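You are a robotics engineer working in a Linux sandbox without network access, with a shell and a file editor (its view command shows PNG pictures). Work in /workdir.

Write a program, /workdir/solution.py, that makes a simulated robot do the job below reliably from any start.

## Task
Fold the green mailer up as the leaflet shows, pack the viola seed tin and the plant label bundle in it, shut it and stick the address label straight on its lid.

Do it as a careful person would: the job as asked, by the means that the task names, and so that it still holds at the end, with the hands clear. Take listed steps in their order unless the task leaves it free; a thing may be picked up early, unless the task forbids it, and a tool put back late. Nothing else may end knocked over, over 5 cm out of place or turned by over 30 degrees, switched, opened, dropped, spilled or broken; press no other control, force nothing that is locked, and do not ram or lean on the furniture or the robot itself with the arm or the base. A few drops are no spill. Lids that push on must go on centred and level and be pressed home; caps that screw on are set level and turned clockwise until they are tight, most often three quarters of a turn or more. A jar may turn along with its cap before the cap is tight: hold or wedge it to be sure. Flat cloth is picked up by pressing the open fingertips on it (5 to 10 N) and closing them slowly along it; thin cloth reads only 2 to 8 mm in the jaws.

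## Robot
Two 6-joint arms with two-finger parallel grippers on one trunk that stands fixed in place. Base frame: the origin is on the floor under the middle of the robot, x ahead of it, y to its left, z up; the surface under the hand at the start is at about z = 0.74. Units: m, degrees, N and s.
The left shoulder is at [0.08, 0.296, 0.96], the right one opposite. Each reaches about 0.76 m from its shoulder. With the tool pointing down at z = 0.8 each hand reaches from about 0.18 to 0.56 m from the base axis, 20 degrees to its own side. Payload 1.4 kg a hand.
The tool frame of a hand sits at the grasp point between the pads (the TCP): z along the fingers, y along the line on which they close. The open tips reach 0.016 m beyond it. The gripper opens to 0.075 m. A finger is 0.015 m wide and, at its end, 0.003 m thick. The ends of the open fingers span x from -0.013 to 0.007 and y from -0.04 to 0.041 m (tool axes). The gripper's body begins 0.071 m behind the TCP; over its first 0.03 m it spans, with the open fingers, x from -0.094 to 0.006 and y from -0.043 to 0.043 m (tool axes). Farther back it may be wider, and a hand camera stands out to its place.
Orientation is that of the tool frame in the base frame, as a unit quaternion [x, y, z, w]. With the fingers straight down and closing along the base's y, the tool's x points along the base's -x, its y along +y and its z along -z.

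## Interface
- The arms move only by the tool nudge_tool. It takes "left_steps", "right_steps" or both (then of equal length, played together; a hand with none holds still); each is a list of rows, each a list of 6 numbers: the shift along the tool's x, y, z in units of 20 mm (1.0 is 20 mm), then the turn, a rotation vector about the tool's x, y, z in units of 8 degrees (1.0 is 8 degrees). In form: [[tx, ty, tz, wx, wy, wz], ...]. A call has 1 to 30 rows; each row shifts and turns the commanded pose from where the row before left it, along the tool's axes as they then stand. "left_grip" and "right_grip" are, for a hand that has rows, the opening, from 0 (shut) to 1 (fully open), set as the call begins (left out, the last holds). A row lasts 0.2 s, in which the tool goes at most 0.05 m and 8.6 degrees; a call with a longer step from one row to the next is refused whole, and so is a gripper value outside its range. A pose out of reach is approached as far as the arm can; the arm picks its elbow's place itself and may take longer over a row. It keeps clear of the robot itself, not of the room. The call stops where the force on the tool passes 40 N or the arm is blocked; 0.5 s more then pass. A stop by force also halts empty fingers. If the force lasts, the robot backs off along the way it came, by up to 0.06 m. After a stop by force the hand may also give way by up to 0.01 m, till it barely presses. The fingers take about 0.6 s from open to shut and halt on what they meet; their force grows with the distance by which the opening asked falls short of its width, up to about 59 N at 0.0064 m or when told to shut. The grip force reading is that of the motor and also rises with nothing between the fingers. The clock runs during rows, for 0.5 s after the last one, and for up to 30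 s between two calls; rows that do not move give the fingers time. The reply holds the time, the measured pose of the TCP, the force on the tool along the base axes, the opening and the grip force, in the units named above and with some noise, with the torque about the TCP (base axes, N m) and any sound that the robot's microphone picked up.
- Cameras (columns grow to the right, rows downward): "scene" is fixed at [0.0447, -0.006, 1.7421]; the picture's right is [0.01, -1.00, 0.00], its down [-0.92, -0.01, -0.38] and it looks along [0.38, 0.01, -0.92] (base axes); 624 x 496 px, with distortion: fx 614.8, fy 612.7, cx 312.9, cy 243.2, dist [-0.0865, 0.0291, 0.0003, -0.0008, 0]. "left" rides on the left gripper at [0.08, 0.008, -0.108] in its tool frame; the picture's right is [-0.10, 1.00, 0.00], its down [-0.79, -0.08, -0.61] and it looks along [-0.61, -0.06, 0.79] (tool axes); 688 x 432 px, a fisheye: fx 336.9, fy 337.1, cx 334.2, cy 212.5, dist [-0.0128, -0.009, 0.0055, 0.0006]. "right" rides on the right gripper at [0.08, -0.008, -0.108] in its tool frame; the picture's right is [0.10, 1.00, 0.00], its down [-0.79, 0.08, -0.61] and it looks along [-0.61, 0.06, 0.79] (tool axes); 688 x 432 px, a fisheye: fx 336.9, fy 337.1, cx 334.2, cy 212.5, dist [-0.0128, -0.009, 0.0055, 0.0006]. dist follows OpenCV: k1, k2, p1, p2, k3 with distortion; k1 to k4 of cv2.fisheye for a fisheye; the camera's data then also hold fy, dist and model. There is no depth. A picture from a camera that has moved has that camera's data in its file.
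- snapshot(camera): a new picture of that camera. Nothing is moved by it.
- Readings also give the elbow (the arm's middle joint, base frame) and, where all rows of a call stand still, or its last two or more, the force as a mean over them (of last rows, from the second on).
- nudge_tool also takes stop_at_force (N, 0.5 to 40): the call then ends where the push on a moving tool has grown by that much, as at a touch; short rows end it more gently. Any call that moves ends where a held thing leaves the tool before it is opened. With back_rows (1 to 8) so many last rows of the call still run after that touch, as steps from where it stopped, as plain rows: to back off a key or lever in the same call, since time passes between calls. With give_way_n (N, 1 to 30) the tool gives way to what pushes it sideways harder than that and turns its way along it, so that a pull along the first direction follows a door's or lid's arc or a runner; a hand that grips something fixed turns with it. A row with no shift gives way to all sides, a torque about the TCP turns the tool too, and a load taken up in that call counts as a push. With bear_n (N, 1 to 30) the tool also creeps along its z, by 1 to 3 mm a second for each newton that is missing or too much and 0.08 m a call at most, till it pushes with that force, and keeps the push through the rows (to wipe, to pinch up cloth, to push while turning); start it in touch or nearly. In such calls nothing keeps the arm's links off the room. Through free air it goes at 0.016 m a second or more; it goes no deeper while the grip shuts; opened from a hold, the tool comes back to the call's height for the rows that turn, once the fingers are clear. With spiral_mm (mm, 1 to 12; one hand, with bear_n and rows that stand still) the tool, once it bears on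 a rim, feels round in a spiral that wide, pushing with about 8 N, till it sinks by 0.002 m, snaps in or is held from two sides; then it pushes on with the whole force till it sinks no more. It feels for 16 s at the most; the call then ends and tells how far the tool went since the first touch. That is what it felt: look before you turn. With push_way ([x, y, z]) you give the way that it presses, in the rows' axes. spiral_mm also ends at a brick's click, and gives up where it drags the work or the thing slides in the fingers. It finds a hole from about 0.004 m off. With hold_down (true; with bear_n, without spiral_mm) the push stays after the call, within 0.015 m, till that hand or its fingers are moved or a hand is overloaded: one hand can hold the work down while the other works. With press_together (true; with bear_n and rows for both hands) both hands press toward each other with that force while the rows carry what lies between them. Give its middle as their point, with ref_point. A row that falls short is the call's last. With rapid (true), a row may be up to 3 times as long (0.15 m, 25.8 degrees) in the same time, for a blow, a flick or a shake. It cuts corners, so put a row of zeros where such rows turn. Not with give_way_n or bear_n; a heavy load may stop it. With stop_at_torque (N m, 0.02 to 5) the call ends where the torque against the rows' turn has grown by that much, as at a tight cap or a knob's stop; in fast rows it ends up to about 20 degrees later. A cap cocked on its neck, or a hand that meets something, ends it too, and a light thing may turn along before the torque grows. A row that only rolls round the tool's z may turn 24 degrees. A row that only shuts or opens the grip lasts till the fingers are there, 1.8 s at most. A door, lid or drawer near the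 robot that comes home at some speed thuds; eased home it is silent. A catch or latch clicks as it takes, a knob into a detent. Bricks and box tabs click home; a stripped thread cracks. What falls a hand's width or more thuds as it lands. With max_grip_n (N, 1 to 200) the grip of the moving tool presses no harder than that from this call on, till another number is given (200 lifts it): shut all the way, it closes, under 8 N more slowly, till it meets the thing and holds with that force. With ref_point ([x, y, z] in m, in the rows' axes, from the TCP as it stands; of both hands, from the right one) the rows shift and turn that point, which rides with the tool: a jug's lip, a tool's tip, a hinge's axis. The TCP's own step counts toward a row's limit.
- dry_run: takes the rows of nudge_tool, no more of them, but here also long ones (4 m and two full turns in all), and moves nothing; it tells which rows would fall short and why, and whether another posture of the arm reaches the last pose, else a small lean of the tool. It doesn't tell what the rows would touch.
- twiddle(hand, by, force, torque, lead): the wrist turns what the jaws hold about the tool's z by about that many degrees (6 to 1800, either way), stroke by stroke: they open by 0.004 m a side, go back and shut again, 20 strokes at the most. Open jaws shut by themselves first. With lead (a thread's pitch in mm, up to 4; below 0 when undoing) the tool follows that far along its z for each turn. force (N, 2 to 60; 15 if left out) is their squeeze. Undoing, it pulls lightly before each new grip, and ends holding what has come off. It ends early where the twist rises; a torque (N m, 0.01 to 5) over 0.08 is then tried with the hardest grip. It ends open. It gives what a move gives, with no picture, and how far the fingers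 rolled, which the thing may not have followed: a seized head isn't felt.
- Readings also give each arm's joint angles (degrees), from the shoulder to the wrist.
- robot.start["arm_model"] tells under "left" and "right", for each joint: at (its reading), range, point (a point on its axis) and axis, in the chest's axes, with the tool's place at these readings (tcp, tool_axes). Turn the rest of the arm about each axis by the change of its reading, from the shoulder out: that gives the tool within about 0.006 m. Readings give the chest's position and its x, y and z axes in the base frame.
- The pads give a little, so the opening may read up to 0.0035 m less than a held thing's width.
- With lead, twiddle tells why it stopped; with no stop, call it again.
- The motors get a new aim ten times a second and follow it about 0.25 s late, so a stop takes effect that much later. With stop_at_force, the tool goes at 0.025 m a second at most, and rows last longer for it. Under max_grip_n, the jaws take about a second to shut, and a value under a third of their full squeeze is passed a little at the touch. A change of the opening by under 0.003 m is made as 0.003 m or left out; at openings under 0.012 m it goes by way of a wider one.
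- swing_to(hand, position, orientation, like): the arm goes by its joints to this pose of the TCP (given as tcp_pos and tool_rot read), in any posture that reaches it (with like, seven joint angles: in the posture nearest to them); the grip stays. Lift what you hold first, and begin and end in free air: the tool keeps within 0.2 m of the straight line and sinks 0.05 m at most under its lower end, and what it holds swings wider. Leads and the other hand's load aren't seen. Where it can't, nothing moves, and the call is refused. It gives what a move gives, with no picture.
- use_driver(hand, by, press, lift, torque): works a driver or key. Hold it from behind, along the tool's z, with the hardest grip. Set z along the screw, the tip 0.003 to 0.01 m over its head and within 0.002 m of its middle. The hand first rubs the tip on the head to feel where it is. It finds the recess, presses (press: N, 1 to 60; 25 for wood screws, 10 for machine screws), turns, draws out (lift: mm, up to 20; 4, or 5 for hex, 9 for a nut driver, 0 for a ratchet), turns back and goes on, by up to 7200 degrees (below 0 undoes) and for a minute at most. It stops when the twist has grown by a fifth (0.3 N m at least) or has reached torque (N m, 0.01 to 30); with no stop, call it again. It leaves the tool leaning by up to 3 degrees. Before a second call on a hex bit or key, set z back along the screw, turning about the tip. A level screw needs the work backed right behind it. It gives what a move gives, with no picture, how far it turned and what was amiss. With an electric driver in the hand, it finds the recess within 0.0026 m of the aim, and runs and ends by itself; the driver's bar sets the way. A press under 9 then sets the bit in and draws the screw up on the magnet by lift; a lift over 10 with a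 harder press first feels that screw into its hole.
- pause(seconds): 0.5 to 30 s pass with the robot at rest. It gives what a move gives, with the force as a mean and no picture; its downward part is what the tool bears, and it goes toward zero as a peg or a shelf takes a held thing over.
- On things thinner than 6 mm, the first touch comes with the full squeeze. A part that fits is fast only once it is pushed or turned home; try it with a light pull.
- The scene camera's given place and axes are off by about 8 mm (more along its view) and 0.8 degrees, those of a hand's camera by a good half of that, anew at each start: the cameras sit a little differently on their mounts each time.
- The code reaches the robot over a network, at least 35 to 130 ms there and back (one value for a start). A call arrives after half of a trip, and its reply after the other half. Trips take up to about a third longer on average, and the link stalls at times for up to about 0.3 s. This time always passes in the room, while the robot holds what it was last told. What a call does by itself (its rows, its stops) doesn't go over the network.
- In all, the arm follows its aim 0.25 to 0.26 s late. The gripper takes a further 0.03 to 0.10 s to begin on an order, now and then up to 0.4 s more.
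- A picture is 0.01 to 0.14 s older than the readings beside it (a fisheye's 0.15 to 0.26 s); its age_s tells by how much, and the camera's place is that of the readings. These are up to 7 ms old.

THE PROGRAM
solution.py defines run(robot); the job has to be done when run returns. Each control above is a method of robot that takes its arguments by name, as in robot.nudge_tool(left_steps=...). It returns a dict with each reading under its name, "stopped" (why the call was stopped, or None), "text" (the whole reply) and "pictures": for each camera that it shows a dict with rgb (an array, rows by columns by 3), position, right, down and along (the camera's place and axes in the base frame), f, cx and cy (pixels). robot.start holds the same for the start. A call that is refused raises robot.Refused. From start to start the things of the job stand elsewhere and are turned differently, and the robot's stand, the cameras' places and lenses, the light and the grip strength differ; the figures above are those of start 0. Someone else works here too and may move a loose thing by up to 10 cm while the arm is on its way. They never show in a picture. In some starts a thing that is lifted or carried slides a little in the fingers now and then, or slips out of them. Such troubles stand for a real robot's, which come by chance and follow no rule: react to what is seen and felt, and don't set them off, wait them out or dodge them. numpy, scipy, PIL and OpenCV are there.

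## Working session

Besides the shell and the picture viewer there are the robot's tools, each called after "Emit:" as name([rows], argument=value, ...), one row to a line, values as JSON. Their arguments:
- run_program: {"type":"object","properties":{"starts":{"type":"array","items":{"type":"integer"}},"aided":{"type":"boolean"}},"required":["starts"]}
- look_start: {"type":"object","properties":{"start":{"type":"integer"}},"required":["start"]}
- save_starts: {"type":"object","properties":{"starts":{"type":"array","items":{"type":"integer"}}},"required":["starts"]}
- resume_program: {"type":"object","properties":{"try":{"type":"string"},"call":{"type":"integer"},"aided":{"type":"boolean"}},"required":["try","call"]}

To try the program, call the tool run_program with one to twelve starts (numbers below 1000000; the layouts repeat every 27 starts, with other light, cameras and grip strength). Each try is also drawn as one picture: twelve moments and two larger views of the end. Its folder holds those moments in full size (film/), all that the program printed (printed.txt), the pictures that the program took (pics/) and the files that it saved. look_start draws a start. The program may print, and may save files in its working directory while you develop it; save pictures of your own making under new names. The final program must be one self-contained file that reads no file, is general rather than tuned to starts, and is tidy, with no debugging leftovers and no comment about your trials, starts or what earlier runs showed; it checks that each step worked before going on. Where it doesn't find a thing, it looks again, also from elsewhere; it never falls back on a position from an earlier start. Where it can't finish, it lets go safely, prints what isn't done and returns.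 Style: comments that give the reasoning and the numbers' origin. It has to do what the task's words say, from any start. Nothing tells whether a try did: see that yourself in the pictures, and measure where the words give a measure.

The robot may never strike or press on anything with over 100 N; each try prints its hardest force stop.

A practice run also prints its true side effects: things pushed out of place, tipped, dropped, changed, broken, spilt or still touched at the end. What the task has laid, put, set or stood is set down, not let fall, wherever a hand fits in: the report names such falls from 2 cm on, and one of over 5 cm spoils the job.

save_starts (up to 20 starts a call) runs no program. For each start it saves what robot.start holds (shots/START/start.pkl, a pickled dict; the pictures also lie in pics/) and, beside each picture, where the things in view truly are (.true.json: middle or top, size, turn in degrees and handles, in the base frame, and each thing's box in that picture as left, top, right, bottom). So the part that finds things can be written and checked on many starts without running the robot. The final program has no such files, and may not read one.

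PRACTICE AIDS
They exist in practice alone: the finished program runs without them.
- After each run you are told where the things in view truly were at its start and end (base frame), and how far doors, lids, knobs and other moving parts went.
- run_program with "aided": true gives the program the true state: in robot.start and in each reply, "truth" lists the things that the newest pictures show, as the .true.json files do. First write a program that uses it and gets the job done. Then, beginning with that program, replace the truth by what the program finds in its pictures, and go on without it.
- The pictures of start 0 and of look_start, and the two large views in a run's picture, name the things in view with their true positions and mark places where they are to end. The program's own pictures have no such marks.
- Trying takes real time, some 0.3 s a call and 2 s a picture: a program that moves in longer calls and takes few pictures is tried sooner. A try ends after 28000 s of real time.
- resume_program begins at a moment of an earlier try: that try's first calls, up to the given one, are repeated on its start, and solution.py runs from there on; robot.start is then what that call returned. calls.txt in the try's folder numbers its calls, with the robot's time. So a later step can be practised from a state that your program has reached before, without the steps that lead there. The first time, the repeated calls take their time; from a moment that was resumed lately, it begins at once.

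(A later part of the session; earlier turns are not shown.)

```bash
cd /workdir && cat src/2_vision.py
```

```text
# ---------------------------------------------------------------------------- pictures

# Colours are divided by the table's, which takes out the light and the camera's cast. The card
# then reads as below, and anything grey, such as a hand, as a multiple of (1, 1.08, 1.26).
CARD_COLOUR = vec(0.39, 0.73, 0.60)
EXCESS_GREEN = vec(-0.69, 1, -0.31)  # gives zero on both table and grey, 0.275 on the card


def sample(image, pixels, outside=0.0):
    return map_coordinates(image, [pixels[..., 1], pixels[..., 0]], order=1, cval=outside)


def ridges(image, steepness):
    """Edge points to a fraction of a pixel, with the direction in which the image rises."""
    slope = np.stack([cv2.Sobel(image, cv2.CV_32F, *d, scale=1 / 8) for d in ((1, 0), (0, 1))], -1)
    size = norm(slope)
    rows, columns = np.nonzero(size > steepness)
    pixels, uphill, here = np.c_[columns, rows].astype(float), unit(slope[rows, columns]), size[rows, columns]
    before, after = sample(size, pixels - uphill), sample(size, pixels + uphill)
    peak = (here >= before) & (here > after)
    shift = (before - after)[peak] / (before - 2 * here + after)[peak] / 2
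    return pixels[peak] + shift[:, None] * uphill[peak], uphill[peak]


class Picture:
    """One picture with its camera's place; eye and axes are corrected by the calibration."""

    def __init__(self, shot, table_colour=None):
        self.focal, self.middle = vec(shot['f'], shot.get('fy', shot['f'])), vec(shot['cx'], shot['cy'])
        self.fisheye = shot.get('model') == 'fisheye'
        self.lens = np.array(shot.get('dist', np.zeros(5)), float)
        self.eye = 1000 * np.array(shot['position'], float)
        self.axes = Rotation.from_matrix(np.array([shot['right'], shot['down'], shot['along']]).T).as_matrix()
        self.told = self.eye, self.axes
        rgb = cv2.GaussianBlur(shot['rgb'].astype(np.float32), (0, 0), 0.9)
        self.table_colour = self.guess_table_colour(rgb) if table_colour is None else table_colour
        self.rgb = (rgb / self.table_colour).astype(np.float32)
        red, green, blue = np.moveaxis(self.rgb, -1, 0)
        self.excess = (self.rgb @ EXCESS_GREEN).astype(np.float32)
        greenness, blueness = self.excess / (green + 0.08), (blue - red) / (blue + red + 0.05)
        self.card = greenness > 0.17  # half the card's
        self.table = (abs(greenness) < 0.07) & (abs(blueness) < 0.055) & (green > 0.35) & (green < 1.4)
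        self.outline = None

    @staticmethod
    def guess_table_colour(rgb):
        """The card is green under any cast. It suggests the table's colour, which is then sought nearby."""
        colours = rgb[::3, ::3].reshape(-1, 3) + 1
        card = colours[colours @ EXCESS_GREEN > 0.25 * colours[:, 1] + 3]
        if len(card) < 100:
            raise Trouble('no green card in view')
        guess = np.median(card, 0) / CARD_COLOUR
        for spread in (0.06, 0.04, 0.04):
            ratio = np.log(colours / guess)
            shade = ratio.mean(1)
            near = (abs(shade) < 0.3) & (norm(ratio - shade[:, None]) < spread)
            guess = np.median(colours[near], 0) if near.sum() > 100 else guess
        return guess

    def bend(self, flat):
        """The lens: ideal image coordinates (angles, in a fisheye) to real ones."""
        r2, k = (flat ** 2).sum(-1, keepdims=True), self.lens
        if self.fisheye:
            return flat * (1 + r2 * (k[0] + r2 * (k[1] + r2 * (k[2] + r2 * k[3]))))
        skew = k[[3, 2]]
        return flat * (1 + r2 * (k[0] + r2 * (k[1] + r2 * k[4])) + 2 * (flat @ skew)[..., None]) + r2 * skew

    def pixels(self, points):
        seen = (points - self.eye) @ self.axes
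        if self.fisheye:
            flat = unit(seen[..., :2]) * np.arctan2(norm(seen[..., :2]), seen[..., 2])[..., None]
        else:
            flat = seen[..., :2] / np.maximum(seen[..., 2:], 1)
        return self.bend(np.clip(flat, -1.6, 1.6)) * self.focal + self.middle

    def rays(self, pixels):
        """Unit rays in the camera's own axes."""
        flat = real = (pixels - self.middle) / self.focal
        for _ in range(8):
            flat = flat + real - self.bend(flat)
        if self.fisheye:
            angle = norm(flat)[..., None]
            return np.concatenate([unit(flat) * np.sin(angle), np.cos(angle)], -1)
        return unit(np.concatenate([flat, np.ones_like(flat[..., :1])], -1))

    def lookup(self, image, points):
        """The image's values where these points show, and zero out of view."""
        column, row = np.moveaxis(np.rint(self.pixels(points)).astype(int), -1, 0)
        inside = (column >= 0) & (column < image.shape[1]) & (row >= 0) & (row < image.shape[0])
        values = image[row * inside, column * inside]
        values[~inside] = 0
        return values

    def card_edges(self, most=450):
        """Rays through the card's edges, the direction across each, and which of them are firm.

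        Card against table is firm: it must be the mailer's outline. Card against card or against
        something pale may be an edge, a shadow or a drawing on the leaflet. Card against dark
        grey is a hand in front of it, and is left out.
        """
        if self.outline is None:
            card, table, green = self.card.astype(np.float32), self.table.astype(np.float32), self.rgb[..., 1]
            pixels, inward = ridges(self.excess, 0.025)
            within, beyond = pixels + 2.5 * inward, pixels - 3.5 * inward
            border = (sample(card, within) > 0.9) & (sample(card, beyond, 1) < 0.1)
            firm = border & (sample(table, beyond) > 0.9) & (sample(table, beyond - 2 * inward) > 0.5)
            pale = border & (sample(green, beyond) > 1.3)
            folds, uphill = ridges(np.log(green + 0.1), 0.035)
            inner = (sample(card, folds + 4 * uphill) > 0.9) & (sample(card, folds - 4 * uphill) > 0.9)
            groups = [np.c_[pixels, inward][firm], np.r_[np.c_[pixels, inward][pale], np.c_[folds, uphill][inner]]]
            groups = [g[np.linspace(0, len(g) - 1, min(len(g), most)).astype(int)] for g in groups]
            found = np.vstack(groups)
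            rays = self.rays(found[:, :2])
            along = self.rays(found[:, :2] + found[:, [3, 2]] * [-1, 1])
            self.outline = rays, unit(np.cross(rays, along)), np.arange(len(found)) < len(groups[0])
        return self.outline


Match = namedtuple('Match', 'gap normal ray depth panel firm')


def match_edges(mailer, picture, eye, axes):
    """Pair each edge point with an edge of the model; gap is how far it lies outside that edge.

    With the eye, an edge spans a plane, and a convex panel shows where a ray is inside all of its
    planes. That holds for any lens.
    """
    rays, across, firm = picture.card_edges()
    rays, across, each = rays @ axes.T, across @ axes.T, np.arange(len(rays))
    normals = mailer.turns[:, :, 2]
    ends = mailer.edges - eye
    height = (ends[:, 0, 0] * normals).sum(1)
    ends = ends - (np.sign(height)[:, None] * normals * THICKNESS / 2)[:, None, None]  # the face in view
    planes = unit(np.cross(ends[:, :, 0], ends[:, :, 1])) * -np.sign(height)[:, None, None]
    beyond = np.einsum('ni,pei->npe', rays, planes, optimize=True)
    edge, outside = beyond.argmax(2), beyond.max(2)
    # Seen edge-on, the planes leave an endless sliver: a cone round the panel cuts it off.
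    corners = unit(ends[:, :, 0])
    axis = unit(corners.sum(1))
    width = np.arccos(np.einsum('pei,pi->pe', corners, axis).min(1))
    outside = np.maximum(outside, np.arccos(np.clip(rays @ axis.T, -1, 1)) - width - 0.003)
    a, b = np.moveaxis(ends[np.arange(len(NAMES)), edge], 2, 0)
    normal = planes[np.arange(len(NAMES)), edge]
    depth = norm(np.cross(a, b)) / (norm(np.cross(rays[:, None], b - a)) + 1e-9)
    depth = np.minimum(depth, np.maximum(norm(a), norm(b)))
    gap = outside * depth
    cover = np.where(gap < -3, abs(height / (rays @ normals.T + 1e-9)), np.inf).min(1)
    hidden = depth > cover[:, None] + 6
    askew = abs(np.einsum('npi,ni->np', normal, across)) < 0.9
    loose = abs(gap) + 1000 * (hidden | askew)
    panel = np.where(firm, outside.argmin(1), loose.argmin(1))
    gap = np.where(firm | (loose[each, panel] < 1000), gap[each, panel], 1000)
    return Match(gap, normal[each, panel], rays, depth[each, panel], panel, firm)


def edge_noise(match, picture):
    """Half a pixel from the picture and 0.7 mm from the model's outline."""
    return np.hypot(0.7, 0.5 * match.depth / picture.focal[0])


Fit = namedtuple('Fit', 'mailer cameras weight')


def fit_mailer(mailer, pictures, pose_doubt, angle_doubts, camera_doubt, reaches, firm_only=False):
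    """Robust Gauss-Newton on the edges for the mailer's pose, some creases and a small shift and
    turn of each camera. The doubts are the priors' spreads; reaches say from how far an edge
    pulls in each round. weight is the inverse covariance of the unknowns, in that order.
    """
    creases = list(angle_doubts)
    first = 3 + len(creases)
    prior = 1 / np.r_[pose_doubt, list(angle_doubts.values()), np.tile(np.repeat(camera_doubt, 3), len(pictures))] ** 2
    change, start, degree = np.zeros(len(prior)), mailer, np.radians(1)
    for reach in reaches:
        weight, pull = np.diag(prior), prior * change
        cameras = change[first:].reshape(-1, 6)
        for i, (picture, camera) in enumerate(zip(pictures, cameras)):
            eye = picture.eye + camera[:3]
            m = match_edges(mailer, picture, eye, rotation(degree * camera[3:]) @ picture.axes)
            points = eye + m.ray * m.depth[:, None]
            slope = np.zeros((len(points), len(prior)))
            slope[:, :2] = -m.normal[:, :2]
            slope[:, 2] = -degree * np.cross(points - mailer.frame[0], m.normal)[:, 2]
            for k, crease in enumerate(creases):
                hinge, axis = mailer.hinge(crease)
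                slope[:, 3 + k] = -degree * (np.cross(points - hinge, m.normal) @ axis) * Mailer.CARRIES[crease][m.panel]
            slope[:, first + 6 * i:first + 6 * i + 6] = np.c_[m.normal, degree * np.cross(points - eye, m.normal)]
            noise = edge_noise(m, picture)
            scale = np.maximum(np.where(m.firm, reach, min(reach, 4)), 2 * noise)
            # Neighbouring points share their errors, so ten of them count as one.
            trust = np.where(m.firm, 0.1, 0 if firm_only else 0.04) / (1 + (m.gap / scale) ** 2) ** 2 / (scale / 2) ** 2
            weight += slope.T @ (slope * trust[:, None])
            pull += slope.T @ (trust * m.gap)
        change -= np.linalg.solve(weight, pull)
        mailer = Mailer(start.pose + change[:3],
                        {**start.angles, **{c: start.angles[c] + d for c, d in zip(creases, change[3:])}})
    return Fit(mailer, change[first:].reshape(-1, 6), weight)


def search_pose(mailer, pictures, poses):
    """Of these poses, the one that puts most of the model on card and least of it on the table."""
    origin, axes = mailer.frame
    dots = (mailer.dots()[::3] - origin) @ axes
    scores = np.zeros(len(poses))
    for picture in pictures:
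        votes = picture.card.astype(np.int8) - picture.table
        for yaw in np.unique(poses[:, 2]):
            these = poses[:, 2] == yaw
            points = (dots @ about(Z, yaw).T + TABLE_Z * Z) + (poses[these] * [1, 1, 0])[:, None]
            scores[these] += picture.lookup(votes, points).mean(1)
    return Mailer(poses[scores.argmax()], mailer.angles), scores.max()
```

```bash
cd /workdir && cat src/3_arm.py
```

```text
# ---------------------------------------------------------------------------- the arms

# From robot.start['arm_model']: a turret, three pitch joints, a swing out of the arm's plane
# and a roll. Counted as below, both arms are the same.
SHOULDER, UPPER_ARM, FOREARM, WRIST = 20.0, 264.0, 252.4, 73.9
ELBOW_KINK = np.radians(13.76)  # the elbow's reading when the arm is straight
WRIST_TO_TCP = vec(44, 0, 166.4)
JOINT_LOW = np.radians([-146, -86, 18, -86.5, -86.5, -116.5])
JOINT_HIGH = np.radians([146, 116, 173, 86.5, 86.5, 116.5])
# Measured by pressing on the table and by reversing: the joints' stiffness (N mm a radian), how
# far weight pulls each past its aim and how far friction leaves it behind.
JOINT_STIFFNESS = 1000 * vec(64, 64, 64, 16, 10, 7.7)
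JOINT_SAG = np.radians([0, 0.18, 0.22, -0.1, 0, 0])
JOINT_LAG = np.radians([0.23, 0.25, 0.57, 0.58, 0.45, 0.35])
SHOULDER_LAG = np.radians(0.0008)  # more per mm of lever of elbow, wrist and hand together

TIP = vec(-3, 0, 15.5)  # between the ends of the fingers, in tool axes
OPEN = 75.0


def linkage(q):
    """The TCP, the tool's axes, and a point and the axis of each joint, from the arm's base."""
    turret = rotation(Z * q[0])
    upper, fore, wrist = (turret @ rotation(Y * a) for a in (q[1], q[1] + q[2] - ELBOW_KINK, q[1] + q[2] + q[3]))
    tool = wrist @ rotation(-X * q[4]) @ rotation(Z * q[5])
    points = np.cumsum([0 * X, SHOULDER * turret[:, 0], UPPER_ARM * upper[:, 2], FOREARM * fore[:, 2],
                        WRIST * wrist[:, 2], 0 * X], 0)
    axes = np.array([Z, turret[:, 1], turret[:, 1], turret[:, 1], -wrist[:, 0], tool[:, 2]])
    return points[-1] + tool @ WRIST_TO_TCP, tool, points, axes


def posture(tcp, tool):
    """The inverse of linkage with the elbow up, for one pose or many. Too far a pose gives an
    elbow angle below the straight arm's."""
    centre = tcp - tool @ WRIST_TO_TCP
    turret = np.arctan2(centre[..., 1], centre[..., 0])
    outward = np.stack([np.cos(turret), np.sin(turret), 0 * turret], -1)
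    sideways = np.cross(Z, outward)
    x, y, z = np.moveaxis(tool, -1, 0)
    pitch = np.arctan2((z * outward).sum(-1), z[..., 2]) % (2 * np.pi)
    swing = np.arcsin(np.clip((z * sideways).sum(-1), -1, 1))
    swing_axis = -np.cos(pitch)[..., None] * outward + np.sin(pitch)[..., None] * Z
    roll = np.arctan2((y * swing_axis).sum(-1), -(x * swing_axis).sum(-1))
    out, up = norm(centre[..., :2]) - SHOULDER - WRIST * np.sin(pitch), centre[..., 2] - WRIST * np.cos(pitch)
    cosine = (out ** 2 + up ** 2 - UPPER_ARM ** 2 - FOREARM ** 2) / (2 * UPPER_ARM * FOREARM)
    bend = np.arccos(np.clip(cosine, -1, 1))
    shoulder = np.arctan2(out, up) - np.arctan2(FOREARM * np.sin(bend), UPPER_ARM + FOREARM * np.cos(bend))
    elbow = bend + ELBOW_KINK
    return np.stack([turret, shoulder, elbow - 2 * np.maximum(cosine - 1, 0), pitch - shoulder - elbow, swing, roll], -1)


# A step of a path: the fingertips' place, the tool's axes, the force they are to exert and the
# number of rows. What is left out stays as it was.
To = namedtuple('To', 'point turn push rows', defaults=(None,) * 4)


class Arm:
    """One arm: its calibration, its readings, and the commands that get its fingertips to a place."""

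    # Spreads of the calibration's unknowns, from the robot's description: six joint offsets,
    # then shift and turn of the arm's base and of the camera on its mount (mm and radians).
    DOUBT = np.repeat([0.05, 0.05, 5, 0.015, 4, 0.01], 3)

    def __init__(self, name, start):
        self.name, self.suffix = name, '' if name == 'left' else '_r'
        self.mirror = np.eye(3) if name == 'left' else MIRROR
        joints = 1000 * (np.array(start['arm_model'][name]['point']) + start['chest position'])
        self.base = vec(*joints[0, :2], joints[1, 2])
        self.errors = np.zeros(18)
        self.read(start)
        tcp, tool = self.reading
        eye, axes = Picture(start['pictures'][name], np.ones(3)).told
        self.mount = tool.T @ (eye - tcp), tool.T @ axes
        self.resync()

    def read(self, reply):
        self.reading = (1000 * np.array(reply[self.name + '_tcp_pos']),
                        Rotation.from_quat(reply[self.name + '_tool_rot']).as_matrix())
        self.q = posture(self.reading[0] - self.base, self.reading[1])
        self.force = np.array(reply[self.name + '_force'])
        self.gap = 1000 * reply[self.name + '_finger_gap']

    def resync(self):
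        """After a stop the robot's command is the pose it measured, with no push left in it."""
        self.sent, self.aim_q, self.aim = self.reading, self.q, self.true_pose(self.q)
        self.push, self.heading = np.zeros(3), np.zeros(6)

    def told_pose(self, q):
        tcp, tool = linkage(q)[:2]
        return self.base + tcp, tool

    def true_pose(self, q, errors=None):
        errors = self.errors if errors is None else errors
        tcp, tool = linkage(q + errors[:6])[:2]
        tilt = rotation(errors[9:12])
        return self.base + errors[6:9] + tilt @ tcp, tilt @ tool

    def true_camera(self, q, errors=None):
        errors = self.errors if errors is None else errors
        tcp, tool = self.true_pose(q, errors)
        return tcp + tool @ (self.mount[0] + errors[12:15]), tool @ rotation(errors[15:]) @ self.mount[1]

    def joints_of(self, picture):
        """The joints' readings at a picture, which follow from its camera's told place."""
        tool = picture.told[1] @ self.mount[1].T
        return posture(picture.told[0] - tool @ self.mount[0] - self.base, tool)

    def joints_for(self, tcp, tool):
        tilt = rotation(self.errors[9:12])
        return posture((tcp - self.base - self.errors[6:9]) @ tilt, tilt.T @ tool) - self.errors[:6]

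    def solve(self, point, tool, tip):
        """Joints that put the tip on the point. Beyond their range the tool's attitude gives way."""
        q = self.joints_for(point - tool @ tip, tool)
        if (q > JOINT_LOW).all() and (q < JOINT_HIGH).all():
            return q

        def misses(q):
            tcp, turned = self.true_pose(q)
            return np.r_[tcp + turned @ tip - point, 10 * rotvec_of(turned @ tool.T)]

        best = least_squares(misses, np.clip(q, JOINT_LOW + 0.01, JOINT_HIGH - 0.01), bounds=(JOINT_LOW, JOINT_HIGH),
                             ftol=1e-4)
        if norm(best.fun[:3]) > 5:
            raise Trouble(f'the {self.name} hand cannot reach that far')
        return best.x

    def command(self, q, push, tip):
        """The pose to ask for so that the soft joints come to rest at q and exert that push."""
        self.heading = np.clip(self.heading + (q - self.aim_q) / np.radians(0.15), -1, 1)
        self.aim_q = q
        tcp, tool, points, axes = linkage(q + self.errors[:6])
        torques = (np.cross(axes, tcp + tool @ tip - points) @ push)
        levers = norm(np.array([points[2], points[3], tcp - tool @ vec(44, 0, 100)])[:, :2] - points[1, :2]).sum()
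        lag = JOINT_LAG + np.eye(6)[1] * SHOULDER_LAG * levers
        return self.told_pose(np.clip(q - JOINT_SAG + lag * self.heading + torques / JOINT_STIFFNESS,
                                      JOINT_LOW - 0.015, JOINT_HIGH + 0.015))

    def plan(self, steps, frame, tip, stride):
        """One command a row. The tip goes straight; the attitude goes the way of the joints."""
        (origin, axes), tip, commands = frame, self.mirror @ tip, []
        axes = axes @ self.mirror
        for step in steps:
            start, q0, push0 = self.aim[0] + self.aim[1] @ tip, self.aim_q, self.push
            end = start if step.point is None else origin + axes @ step.point
            tool = self.aim[1] if step.turn is None else axes @ step.turn @ self.mirror
            push = push0 if step.push is None else axes @ (step.push * np.ones(3))
            q1 = self.solve(end, tool, tip)
            rows = step.rows or int(np.ceil(max(norm(end - start) / stride, np.degrees(abs(q1 - q0).max()) / 8,
                                                norm(rotvec_of(tool @ self.aim[1].T)) / np.radians(6.5),
                                                norm(push - push0) / 5, 1) - 1e-6))
            for t in np.arange(1, rows + 1) / rows:
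                q = q1 if t == 1 else self.solve(start + t * (end - start), self.true_pose(q0 + t * (q1 - q0))[1], tip)
                commands.append(self.command(q, push0 + t * (push - push0), tip))
            self.aim, self.push = (end - tool @ tip, tool), push
        return commands

    def local(self, pose, frame, tip):
        axes = frame[1] @ self.mirror
        return (pose[0] + pose[1] @ self.mirror @ tip - frame[0]) @ axes, axes.T @ pose[1] @ self.mirror
```

```bash
cd /workdir && cat src/4_rig.py harness.py; cat solution.py
```

```text
# ---------------------------------------------------------------------------- moving and looking

class Lost(Trouble):
    """What the fingers carried has left them."""


class Rig:
    """The two arms and three cameras, and what is known of the mailer."""

    def __init__(self, robot):
        self.robot = robot
        self.left, self.right = self.arms = Arm('left', robot.start), Arm('right', robot.start)
        self.scene_error = np.zeros(6)
        self.table_colours = {}
        self.mailer = None
        self.sounds = ''

    def call(self, control, **arguments):
        try:
            reply = getattr(self.robot, control)(**arguments)
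        except self.robot.Refused as refusal:
            raise Trouble(f'{control} was refused: {refusal}') from refusal
        if 'left_tcp_pos' in reply:
            for arm in self.arms:
                arm.read(reply)
            self.sounds += ' '.join(re.findall('heard: (.*)', reply['text'])) + ' '
        return reply

    def other(self, arm):
        return self.right if arm is self.left else self.left

    def settle(self, arm):
        """Rows are relative, so the robot's command has to be known: this sets it to where the hand is."""
        arm.resync()
        self.call('swing_to', hand=arm.name, position=(arm.sent[0] / 1000).tolist(),
                  orientation=Rotation.from_matrix(arm.sent[1]).as_quat().tolist())

    def move(self, paths, frame=None, tip=TIP, stride=20, gap=None, squeeze=200, still=0, carrying=False):
        """Play a path for one arm or for both, in the mailer's frame unless another is given."""
        plans = {arm: arm.plan(steps or [To()], frame or self.mailer.frame, tip, stride) for arm, steps in paths.items()}
        length = max(map(len, plans.values())) + still
        queue = [{arm: plan[min(i, len(plan) - 1)] for arm, plan in plans.items()} for i in range(length)]
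        options = {} if gap is None else {arm.name + '_grip': gap / OPEN for arm in paths}
        # Lifting the limit on the squeeze while opening jerks what is held, so it is only set to close.
        if gap is not None and all(gap <= max(arm.gap, 0) for arm in paths):
            options['max_grip_n'] = squeeze
        interruptions = 0
        while queue:
            rows, sources = self.rows_for(queue)
            reply = self.call('nudge_tool', **options, **{arm.name + '_steps': rows[arm] for arm in rows})
            options, stop = {}, reply['stopped']
            if stop and 'left the tool' in reply['text'] and not carrying and interruptions < 4:
                # Card that shifts in the jaws counts as lost and stops the call. That takes the
                # push out of both hands, so both are sent their commands again.
                interruptions += 1
                row = int(re.search(r'stopped in row (\d+)', reply['text']).group(1))
                queue = [{**{arm: arm.sent for arm in self.arms}, **entry}
                         for entry in queue[sources[min(row, len(sources)) - 1]:]]
                for arm in self.arms:
                    arm.sent = arm.reading
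            elif stop:
                for arm in self.arms:
                    arm.resync()
                raise (Lost if 'left the tool' in reply['text'] else Trouble)(f'a move stopped: {stop}')
            elif 'out of reach' in reply['text']:
                for arm in rows:
                    self.settle(arm)
                raise Trouble('a move fell short')
            else:
                queue = queue[sources[-1] + 1:]

    @staticmethod
    def rows_for(queue):
        """As much of the queue as fits in one call, and the entry that each row comes from."""
        rows, sources = {arm: [] for arm in queue[0]}, []
        for i, entry in enumerate(queue):
            changes = {arm: (tcp - arm.sent[0], rotvec_of(arm.sent[1].T @ tool)) for arm, (tcp, tool) in entry.items()}
            # A row may go 50 mm and 8.6 degrees, and a call may have 30 rows.
            count = 1 + int(max(max(norm(shift) / 49, np.degrees(norm(turn)) / 8.5) for shift, turn in changes.values()))
            if len(sources) + count > 30:
                break
            for arm, (shift, turn) in changes.items():
                for k in range(count):
                    axes = arm.sent[1] @ rotation(turn * k / count)
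                    rows[arm].append((np.r_[shift @ axes / 20, np.degrees(turn) / 8] / count).tolist())
                arm.sent = entry[arm]
            sources += [i] * count
        return rows, sources

    def go(self, arm, *steps, **options):
        self.move({arm: steps}, **options)

    def pinch(self, arm, squeeze):
        self.go(arm, gap=0, squeeze=squeeze, still=5)  # the jaws take a second under a limit

    def wait(self, seconds):
        self.call('pause', seconds=seconds)

    def at(self, arm, tip=TIP, frame=None):
        """Where the fingertips are, in the arm's own mirrored frame."""
        return arm.local(arm.true_pose(arm.q), frame or self.mailer.frame, tip)[0]

    def aimed_at(self, arm, tip=TIP, frame=None):
        return arm.local(arm.aim, frame or self.mailer.frame, tip)[0]

    def picture(self, camera, shot=None):
        picture = Picture(shot or self.call('snapshot', camera=camera)['pictures'][camera], self.table_colours.get(camera))
        picture.arm = {arm.name: arm for arm in self.arms}.get(camera)
        self.place_camera(picture)
        return picture

    def camera_of(self, picture, errors):
        if picture.arm:
            return picture.arm.true_camera(picture.arm.joints_of(picture), errors)
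        return picture.told[0] + errors[:3], rotation(errors[3:]) @ picture.told[1]

    def place_camera(self, picture):
        picture.eye, picture.axes = self.camera_of(picture, picture.arm.errors if picture.arm else self.scene_error)

    # ------------------------------------------------------------------------ calibration

    def park(self, *arms):
        """Out to the side and above everything on the table."""
        self.move({arm: [To(vec(260, 340, 190), leaning(5, 0))] for arm in arms}, frame=flat_frame(0, 0, 0), stride=45)

    def find_blank(self):
        """From the scene camera, and once more with the arms out of its way if that is unclear."""
        for attempt in range(3):
            try:
                picture = self.picture('scene')
                poses = grid(np.arange(180, 580, 14), np.arange(-320, 321, 14), np.arange(-55, 56, 5))
                mailer, score = search_pose(Mailer((0, 0, 0)), [picture], poses)
                if score > 0.45:
                    self.mailer = fit_mailer(mailer, [picture], (20, 20, 8), {}, (0.1, 0.01), (20, 12, 8, 5, 3), True).mailer
                    return picture
            except Trouble:
                pass
            self.move({arm: [To(vec(260 - 60 * attempt, 380 + 50 * attempt, 200), leaning(5, 10))] for arm in self.arms},
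                      frame=flat_frame(0, 0, 0), stride=45)
        raise Trouble('the flat mailer was not found')

    def camera_slopes(self, arm, q):
        """How the hand camera's place depends on the calibration's unknowns, each scaled by its spread."""
        eye, axes = arm.true_camera(q)
        moved = [arm.true_camera(q, arm.errors + 0.01 * change) for change in np.diag(Arm.DOUBT)]
        return 100 * np.array([np.r_[e - eye, 250 * rotvec_of(a @ axes.T)] for e, a in moved]).T

    def calibration_postures(self, arm, lens, count=11):
        """Postures that see much of the blank's outline and together tell most about the arm."""
        rng, (origin, axes) = np.random.default_rng(0), self.mailer.frame
        corners = self.mailer.edges[:, :, 0].reshape(-1, 3)
        corners = corners[norm(corners - origin) > 120]
        candidates = []
        for _ in range(3000):
            tool = leaning(rng.uniform(-10, 45), rng.uniform(-50, 20), rng.uniform(-120, 120))
            tool = axes @ arm.mirror @ tool @ arm.mirror
            q = arm.joints_for(origin + axes @ arm.mirror @ rng.uniform((-60, -30, 110), (130, 130, 170)), tool)
            if tool[2, 2] > -0.6 or min((q - JOINT_LOW).min(), (JOINT_HIGH - q).min()) < 0.2:
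                continue
            lens.eye, lens.axes = arm.true_camera(q)
            pixels = lens.pixels(corners)
            # The hand fills the picture's lower part, and the chest plate reaches out to x = 110.
            seen = (abs(pixels[:, 0] - lens.middle[0]) < 290) & (pixels[:, 1] > 20) & (pixels[:, 1] < 300)
            if seen.mean() > 0.6 and min(lens.eye[0], arm.true_pose(q)[0][0] - 130 * tool[0, 2]) > 215 and len(candidates) < 120:
                candidates.append((q, self.camera_slopes(arm, q)))
        chosen, known = [], np.eye(18)
        while candidates and len(chosen) < count:
            q, slopes = candidates.pop(np.argmax([np.linalg.slogdet(known + s.T @ s)[1] for _, s in candidates]))
            known += slopes.T @ slopes
            chosen.append(q)
        route = [arm.q]
        while chosen:
            route.append(chosen.pop(np.argmin([abs(q - route[-1]).max() for q in chosen])))
        return route[1:]

    def sight(self, picture, doubt):
        """The camera's place in the blank's frame as this picture tells it, and its weights; or None."""
        self.place_camera(picture)
        reaches = [r for r in (40, 30, 20, 14, 10, 7, 5, 3, 2, 2) if r <= 8 * doubt]
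        fit = fit_mailer(self.mailer, [picture], (1e-3,) * 3, {}, (4 * doubt, doubt), reaches, True)
        eye, axes = picture.eye + fit.cameras[0, :3], rotation(np.radians(fit.cameras[0, 3:])) @ picture.axes
        match = match_edges(self.mailer, picture, eye, axes)
        fits = (abs(match.gap) < 2 * edge_noise(match, picture))[match.firm]
        if fits.sum() < 120 or fits.mean() < 0.7:
            return None
        # A hand rests about 0.6 mm and 0.15 degrees off any calibration.
        spread = np.linalg.inv(fit.weight[3:, 3:]) + np.diag(np.repeat([0.6, 0.15], 3) ** 2) * (picture.arm is not None)
        origin, turn = self.mailer.frame
        return picture, (eye - origin) @ turn, turn.T @ axes, np.linalg.cholesky(np.linalg.inv(spread)).T

    def adjust(self, sights):
        """The errors of both arms and of the scene camera, and the blank's pose, that fit all sights."""
        doubt = np.r_[Arm.DOUBT, Arm.DOUBT, np.repeat([10, 0.012], 3), 100, 100, 20]
        slots = {self.left: slice(0, 18), self.right: slice(18, 36), None: slice(36, 42)}
        centre = np.r_[np.zeros(42), self.mailer.pose]
        unknowns = np.r_[self.left.errors, self.right.errors, self.scene_error, self.mailer.pose]

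        def miss(sight, values):
            picture, eye, axes, weights = sight
            origin, turn = flat_frame(*values[42:])
            expected = self.camera_of(picture, values[slots[picture.arm]])
            return weights @ np.r_[expected[0] - origin - turn @ eye, np.degrees(rotvec_of(expected[1] @ (turn @ axes).T))]

        for round_ in range(3):
            weight, pull = np.eye(45), (unknowns - centre) / doubt
            for sight in sights:
                now, slope = miss(sight, unknowns), np.zeros((6, 45))
                for k in np.r_[slots[sight[0].arm], 42:45]:
                    slope[:, k] = 1000 * (miss(sight, unknowns + np.eye(45)[k] * doubt / 1000) - now)
                trust = 1 / (1 + now @ now / 30) if round_ else 1
                weight += trust * slope.T @ slope
                pull += trust * slope.T @ now
            unknowns -= doubt * np.linalg.solve(weight, pull)
        self.left.errors, self.right.errors, self.scene_error = (unknowns[s] for s in slots.values())
        self.mailer = Mailer(unknowns[42:])
        return np.array([norm(miss(sight, unknowns)) for sight in sights])

    def calibrate(self):
        """The hands are some degrees and so a centimetre or two from where they read. The flat
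        blank is a target of known shape: each hand looks at it from many postures."""
        for arm in self.arms:
            self.settle(arm)
        for _ in range(3):
            pictures = [self.find_blank()]
            self.table_colours['scene'] = pictures[0].table_colour
            self.park(*self.arms)
            pictures.append(self.picture('scene'))
            sights = list(filter(None, [self.sight(p, 5) for p in pictures]))
            for arm in self.arms:
                lens = Picture(self.robot.start['pictures'][arm.name], np.ones(3))
                for i, q in enumerate(self.calibration_postures(arm, lens)):
                    # By the joints' readings, so that the path does not change as the calibration grows.
                    arm.aim = arm.true_pose(arm.aim_q)
                    tcp, tool = arm.true_pose(q)
                    self.go(arm, To(arm.mirror @ tcp, arm.mirror @ tool @ arm.mirror), frame=flat_frame(0, 0, 0, 0),
                            tip=0 * TIP, stride=45, gap=OPEN, still=1)
                    pictures.append(self.picture(arm.name))
                    sights += filter(None, [self.sight(pictures[-1], 5)])
                    if i in (0, 3):
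                        self.adjust(sights)
                self.table_colours[arm.name] = np.median([p.table_colour for p in pictures if p.arm is arm], 0)
                arm.aim = arm.true_pose(arm.aim_q)
                self.park(arm)
                pictures.append(self.picture('scene'))
                self.adjust(sights)
            sights = list(filter(None, [self.sight(p, 1) for p in pictures]))
            misses = self.adjust(sights)
            for arm in self.arms:
                arm.aim = arm.true_pose(arm.aim_q)
            for picture in pictures:
                self.place_camera(picture)
            # Sights that disagree mean that the blank was moved meanwhile.
            agreeing = [sight[0].arm for sight, miss in zip(sights, misses) if miss < 7]
            if min(map(agreeing.count, self.arms)) >= 8 and agreeing.count(None) >= 3:
                return pictures
        raise Trouble('the arms could not be calibrated on the blank')


"dev harness: logging, checkpoints, truth"
import sys,os,pickle,time,traceback,numpy as np
sys.path.insert(0,'/workdir')
import main
from main import *
np.set_printoptions(suppress=True,linewidth=200,precision=1)
SHORT={'fw':'front','bw':'back','l':'lid','tf':'tuck'}
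for c,s in(('l',''),('r','_r')):
    for k,v in dict(fe='front_ear',be='back_ear',lw='wing',ow='outer',wt='top',iw='inner').items(): SHORT[c+k]=v+s
class Spy:
    def __init__(s,robot):
        s.robot=robot;s.start=robot.start;s.Refused=robot.Refused;s.n=0;s.T={};s.age={};s.f=open('log.txt','w');s.logs=[];s.upd(robot.start);s.clock=0
    def say(s,*a): print(*a,file=s.f,flush=True)
    def upd(s,r):
        for t in r.get('truth',[]): s.T[t['name']]=t;s.age[t['name']]=s.n
    def __getattr__(s,name):
        def f(**k):
            try: r=getattr(s.robot,name)(**k)
            except s.robot.Refused as e: s.n+=1;s.say('  ! refused',s.n,name,str(e)[:150]);raise
            s.n+=1
            if name=='snapshot': s.upd(r)
            s.clock=r.get('clock',s.clock)
            for l in r['text'].split('\n'):
                if any(w in l for w in('heard','reach','short','stopped','leant','thud')): s.say('  !',s.n,l[:230])
            s.logs.append((name,k,r,s.n));return r
        return f
    def angles(s,age=3):
        return {SHORT[''.join(w[0] for w in n.split()[2:])]:t['now'] for n,t in s.T.items() if 'now' in t and n.startswith('green mailer') and s.n-s.age[n]<age}
def save(job,name):
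    d={k:v for k,v in job.__dict__.items() if k!='robot' and not callable(v)}
    pickle.dump((d,job.robot.n),open(f'{name}.ck','wb'));job.robot.say('== checkpoint',name,'call',job.robot.n,'clock',job.robot.clock)
def load(cls,robot,f):
    job=cls.__new__(cls);d,n=pickle.load(open(f,'rb'));job.__dict__.update(d);job.robot=robot;robot.n=n;return job
def guard(spy,f):
    try: f()
    except Exception: spy.say(traceback.format_exc()[-900:])
    finally: pickle.dump(spy.logs,open('logs.pkl','wb'))
import sys;sys.path.insert(0,'/workdir')
from harness import *
def run(robot):
    spy=Spy(robot)
    def f():
        r=Rig(spy);rng=np.random.default_rng(1);F=flat_frame(400,0,0);out=[]
        for a in r.arms: r.settle(a)
        r.park(*r.arms)
        for a in r.arms:
            n=0
            while n<22:
                R_=leaning(rng.uniform(-5,45),rng.uniform(-55,10),rng.uniform(-100,100));p=rng.uniform((-70,0,125),(170,200,150))
                Rw=a.mirror@R_@a.mirror;q=a.joints_for(F[0]+a.mirror@p-Rw@TIP,Rw)
                if min((q-JOINT_LOW).min(),(JOINT_HIGH-q).min())<0.2 or R_[2,2]>-.55: continue
                n+=1
                try:
                    for k,d in enumerate([0*X,15*unit(rng.normal(size=3)),0*X,-10*Z,-12*Z,-6*Z]):
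                        r.go(a,To(p+d,R_),frame=F,stride=40 if k==0 else 8,still=1)
                        out.append((a.name,k,a.aim_q,posture(a.sent[0]-a.base,a.sent[1]),a.q,a.heading,r.at(a,frame=F)-p-d))
                except Trouble as e: spy.say(e)
            r.park(a)
        pickle.dump(out,open('ff.pkl','wb'))
    guard(spy,f)
```

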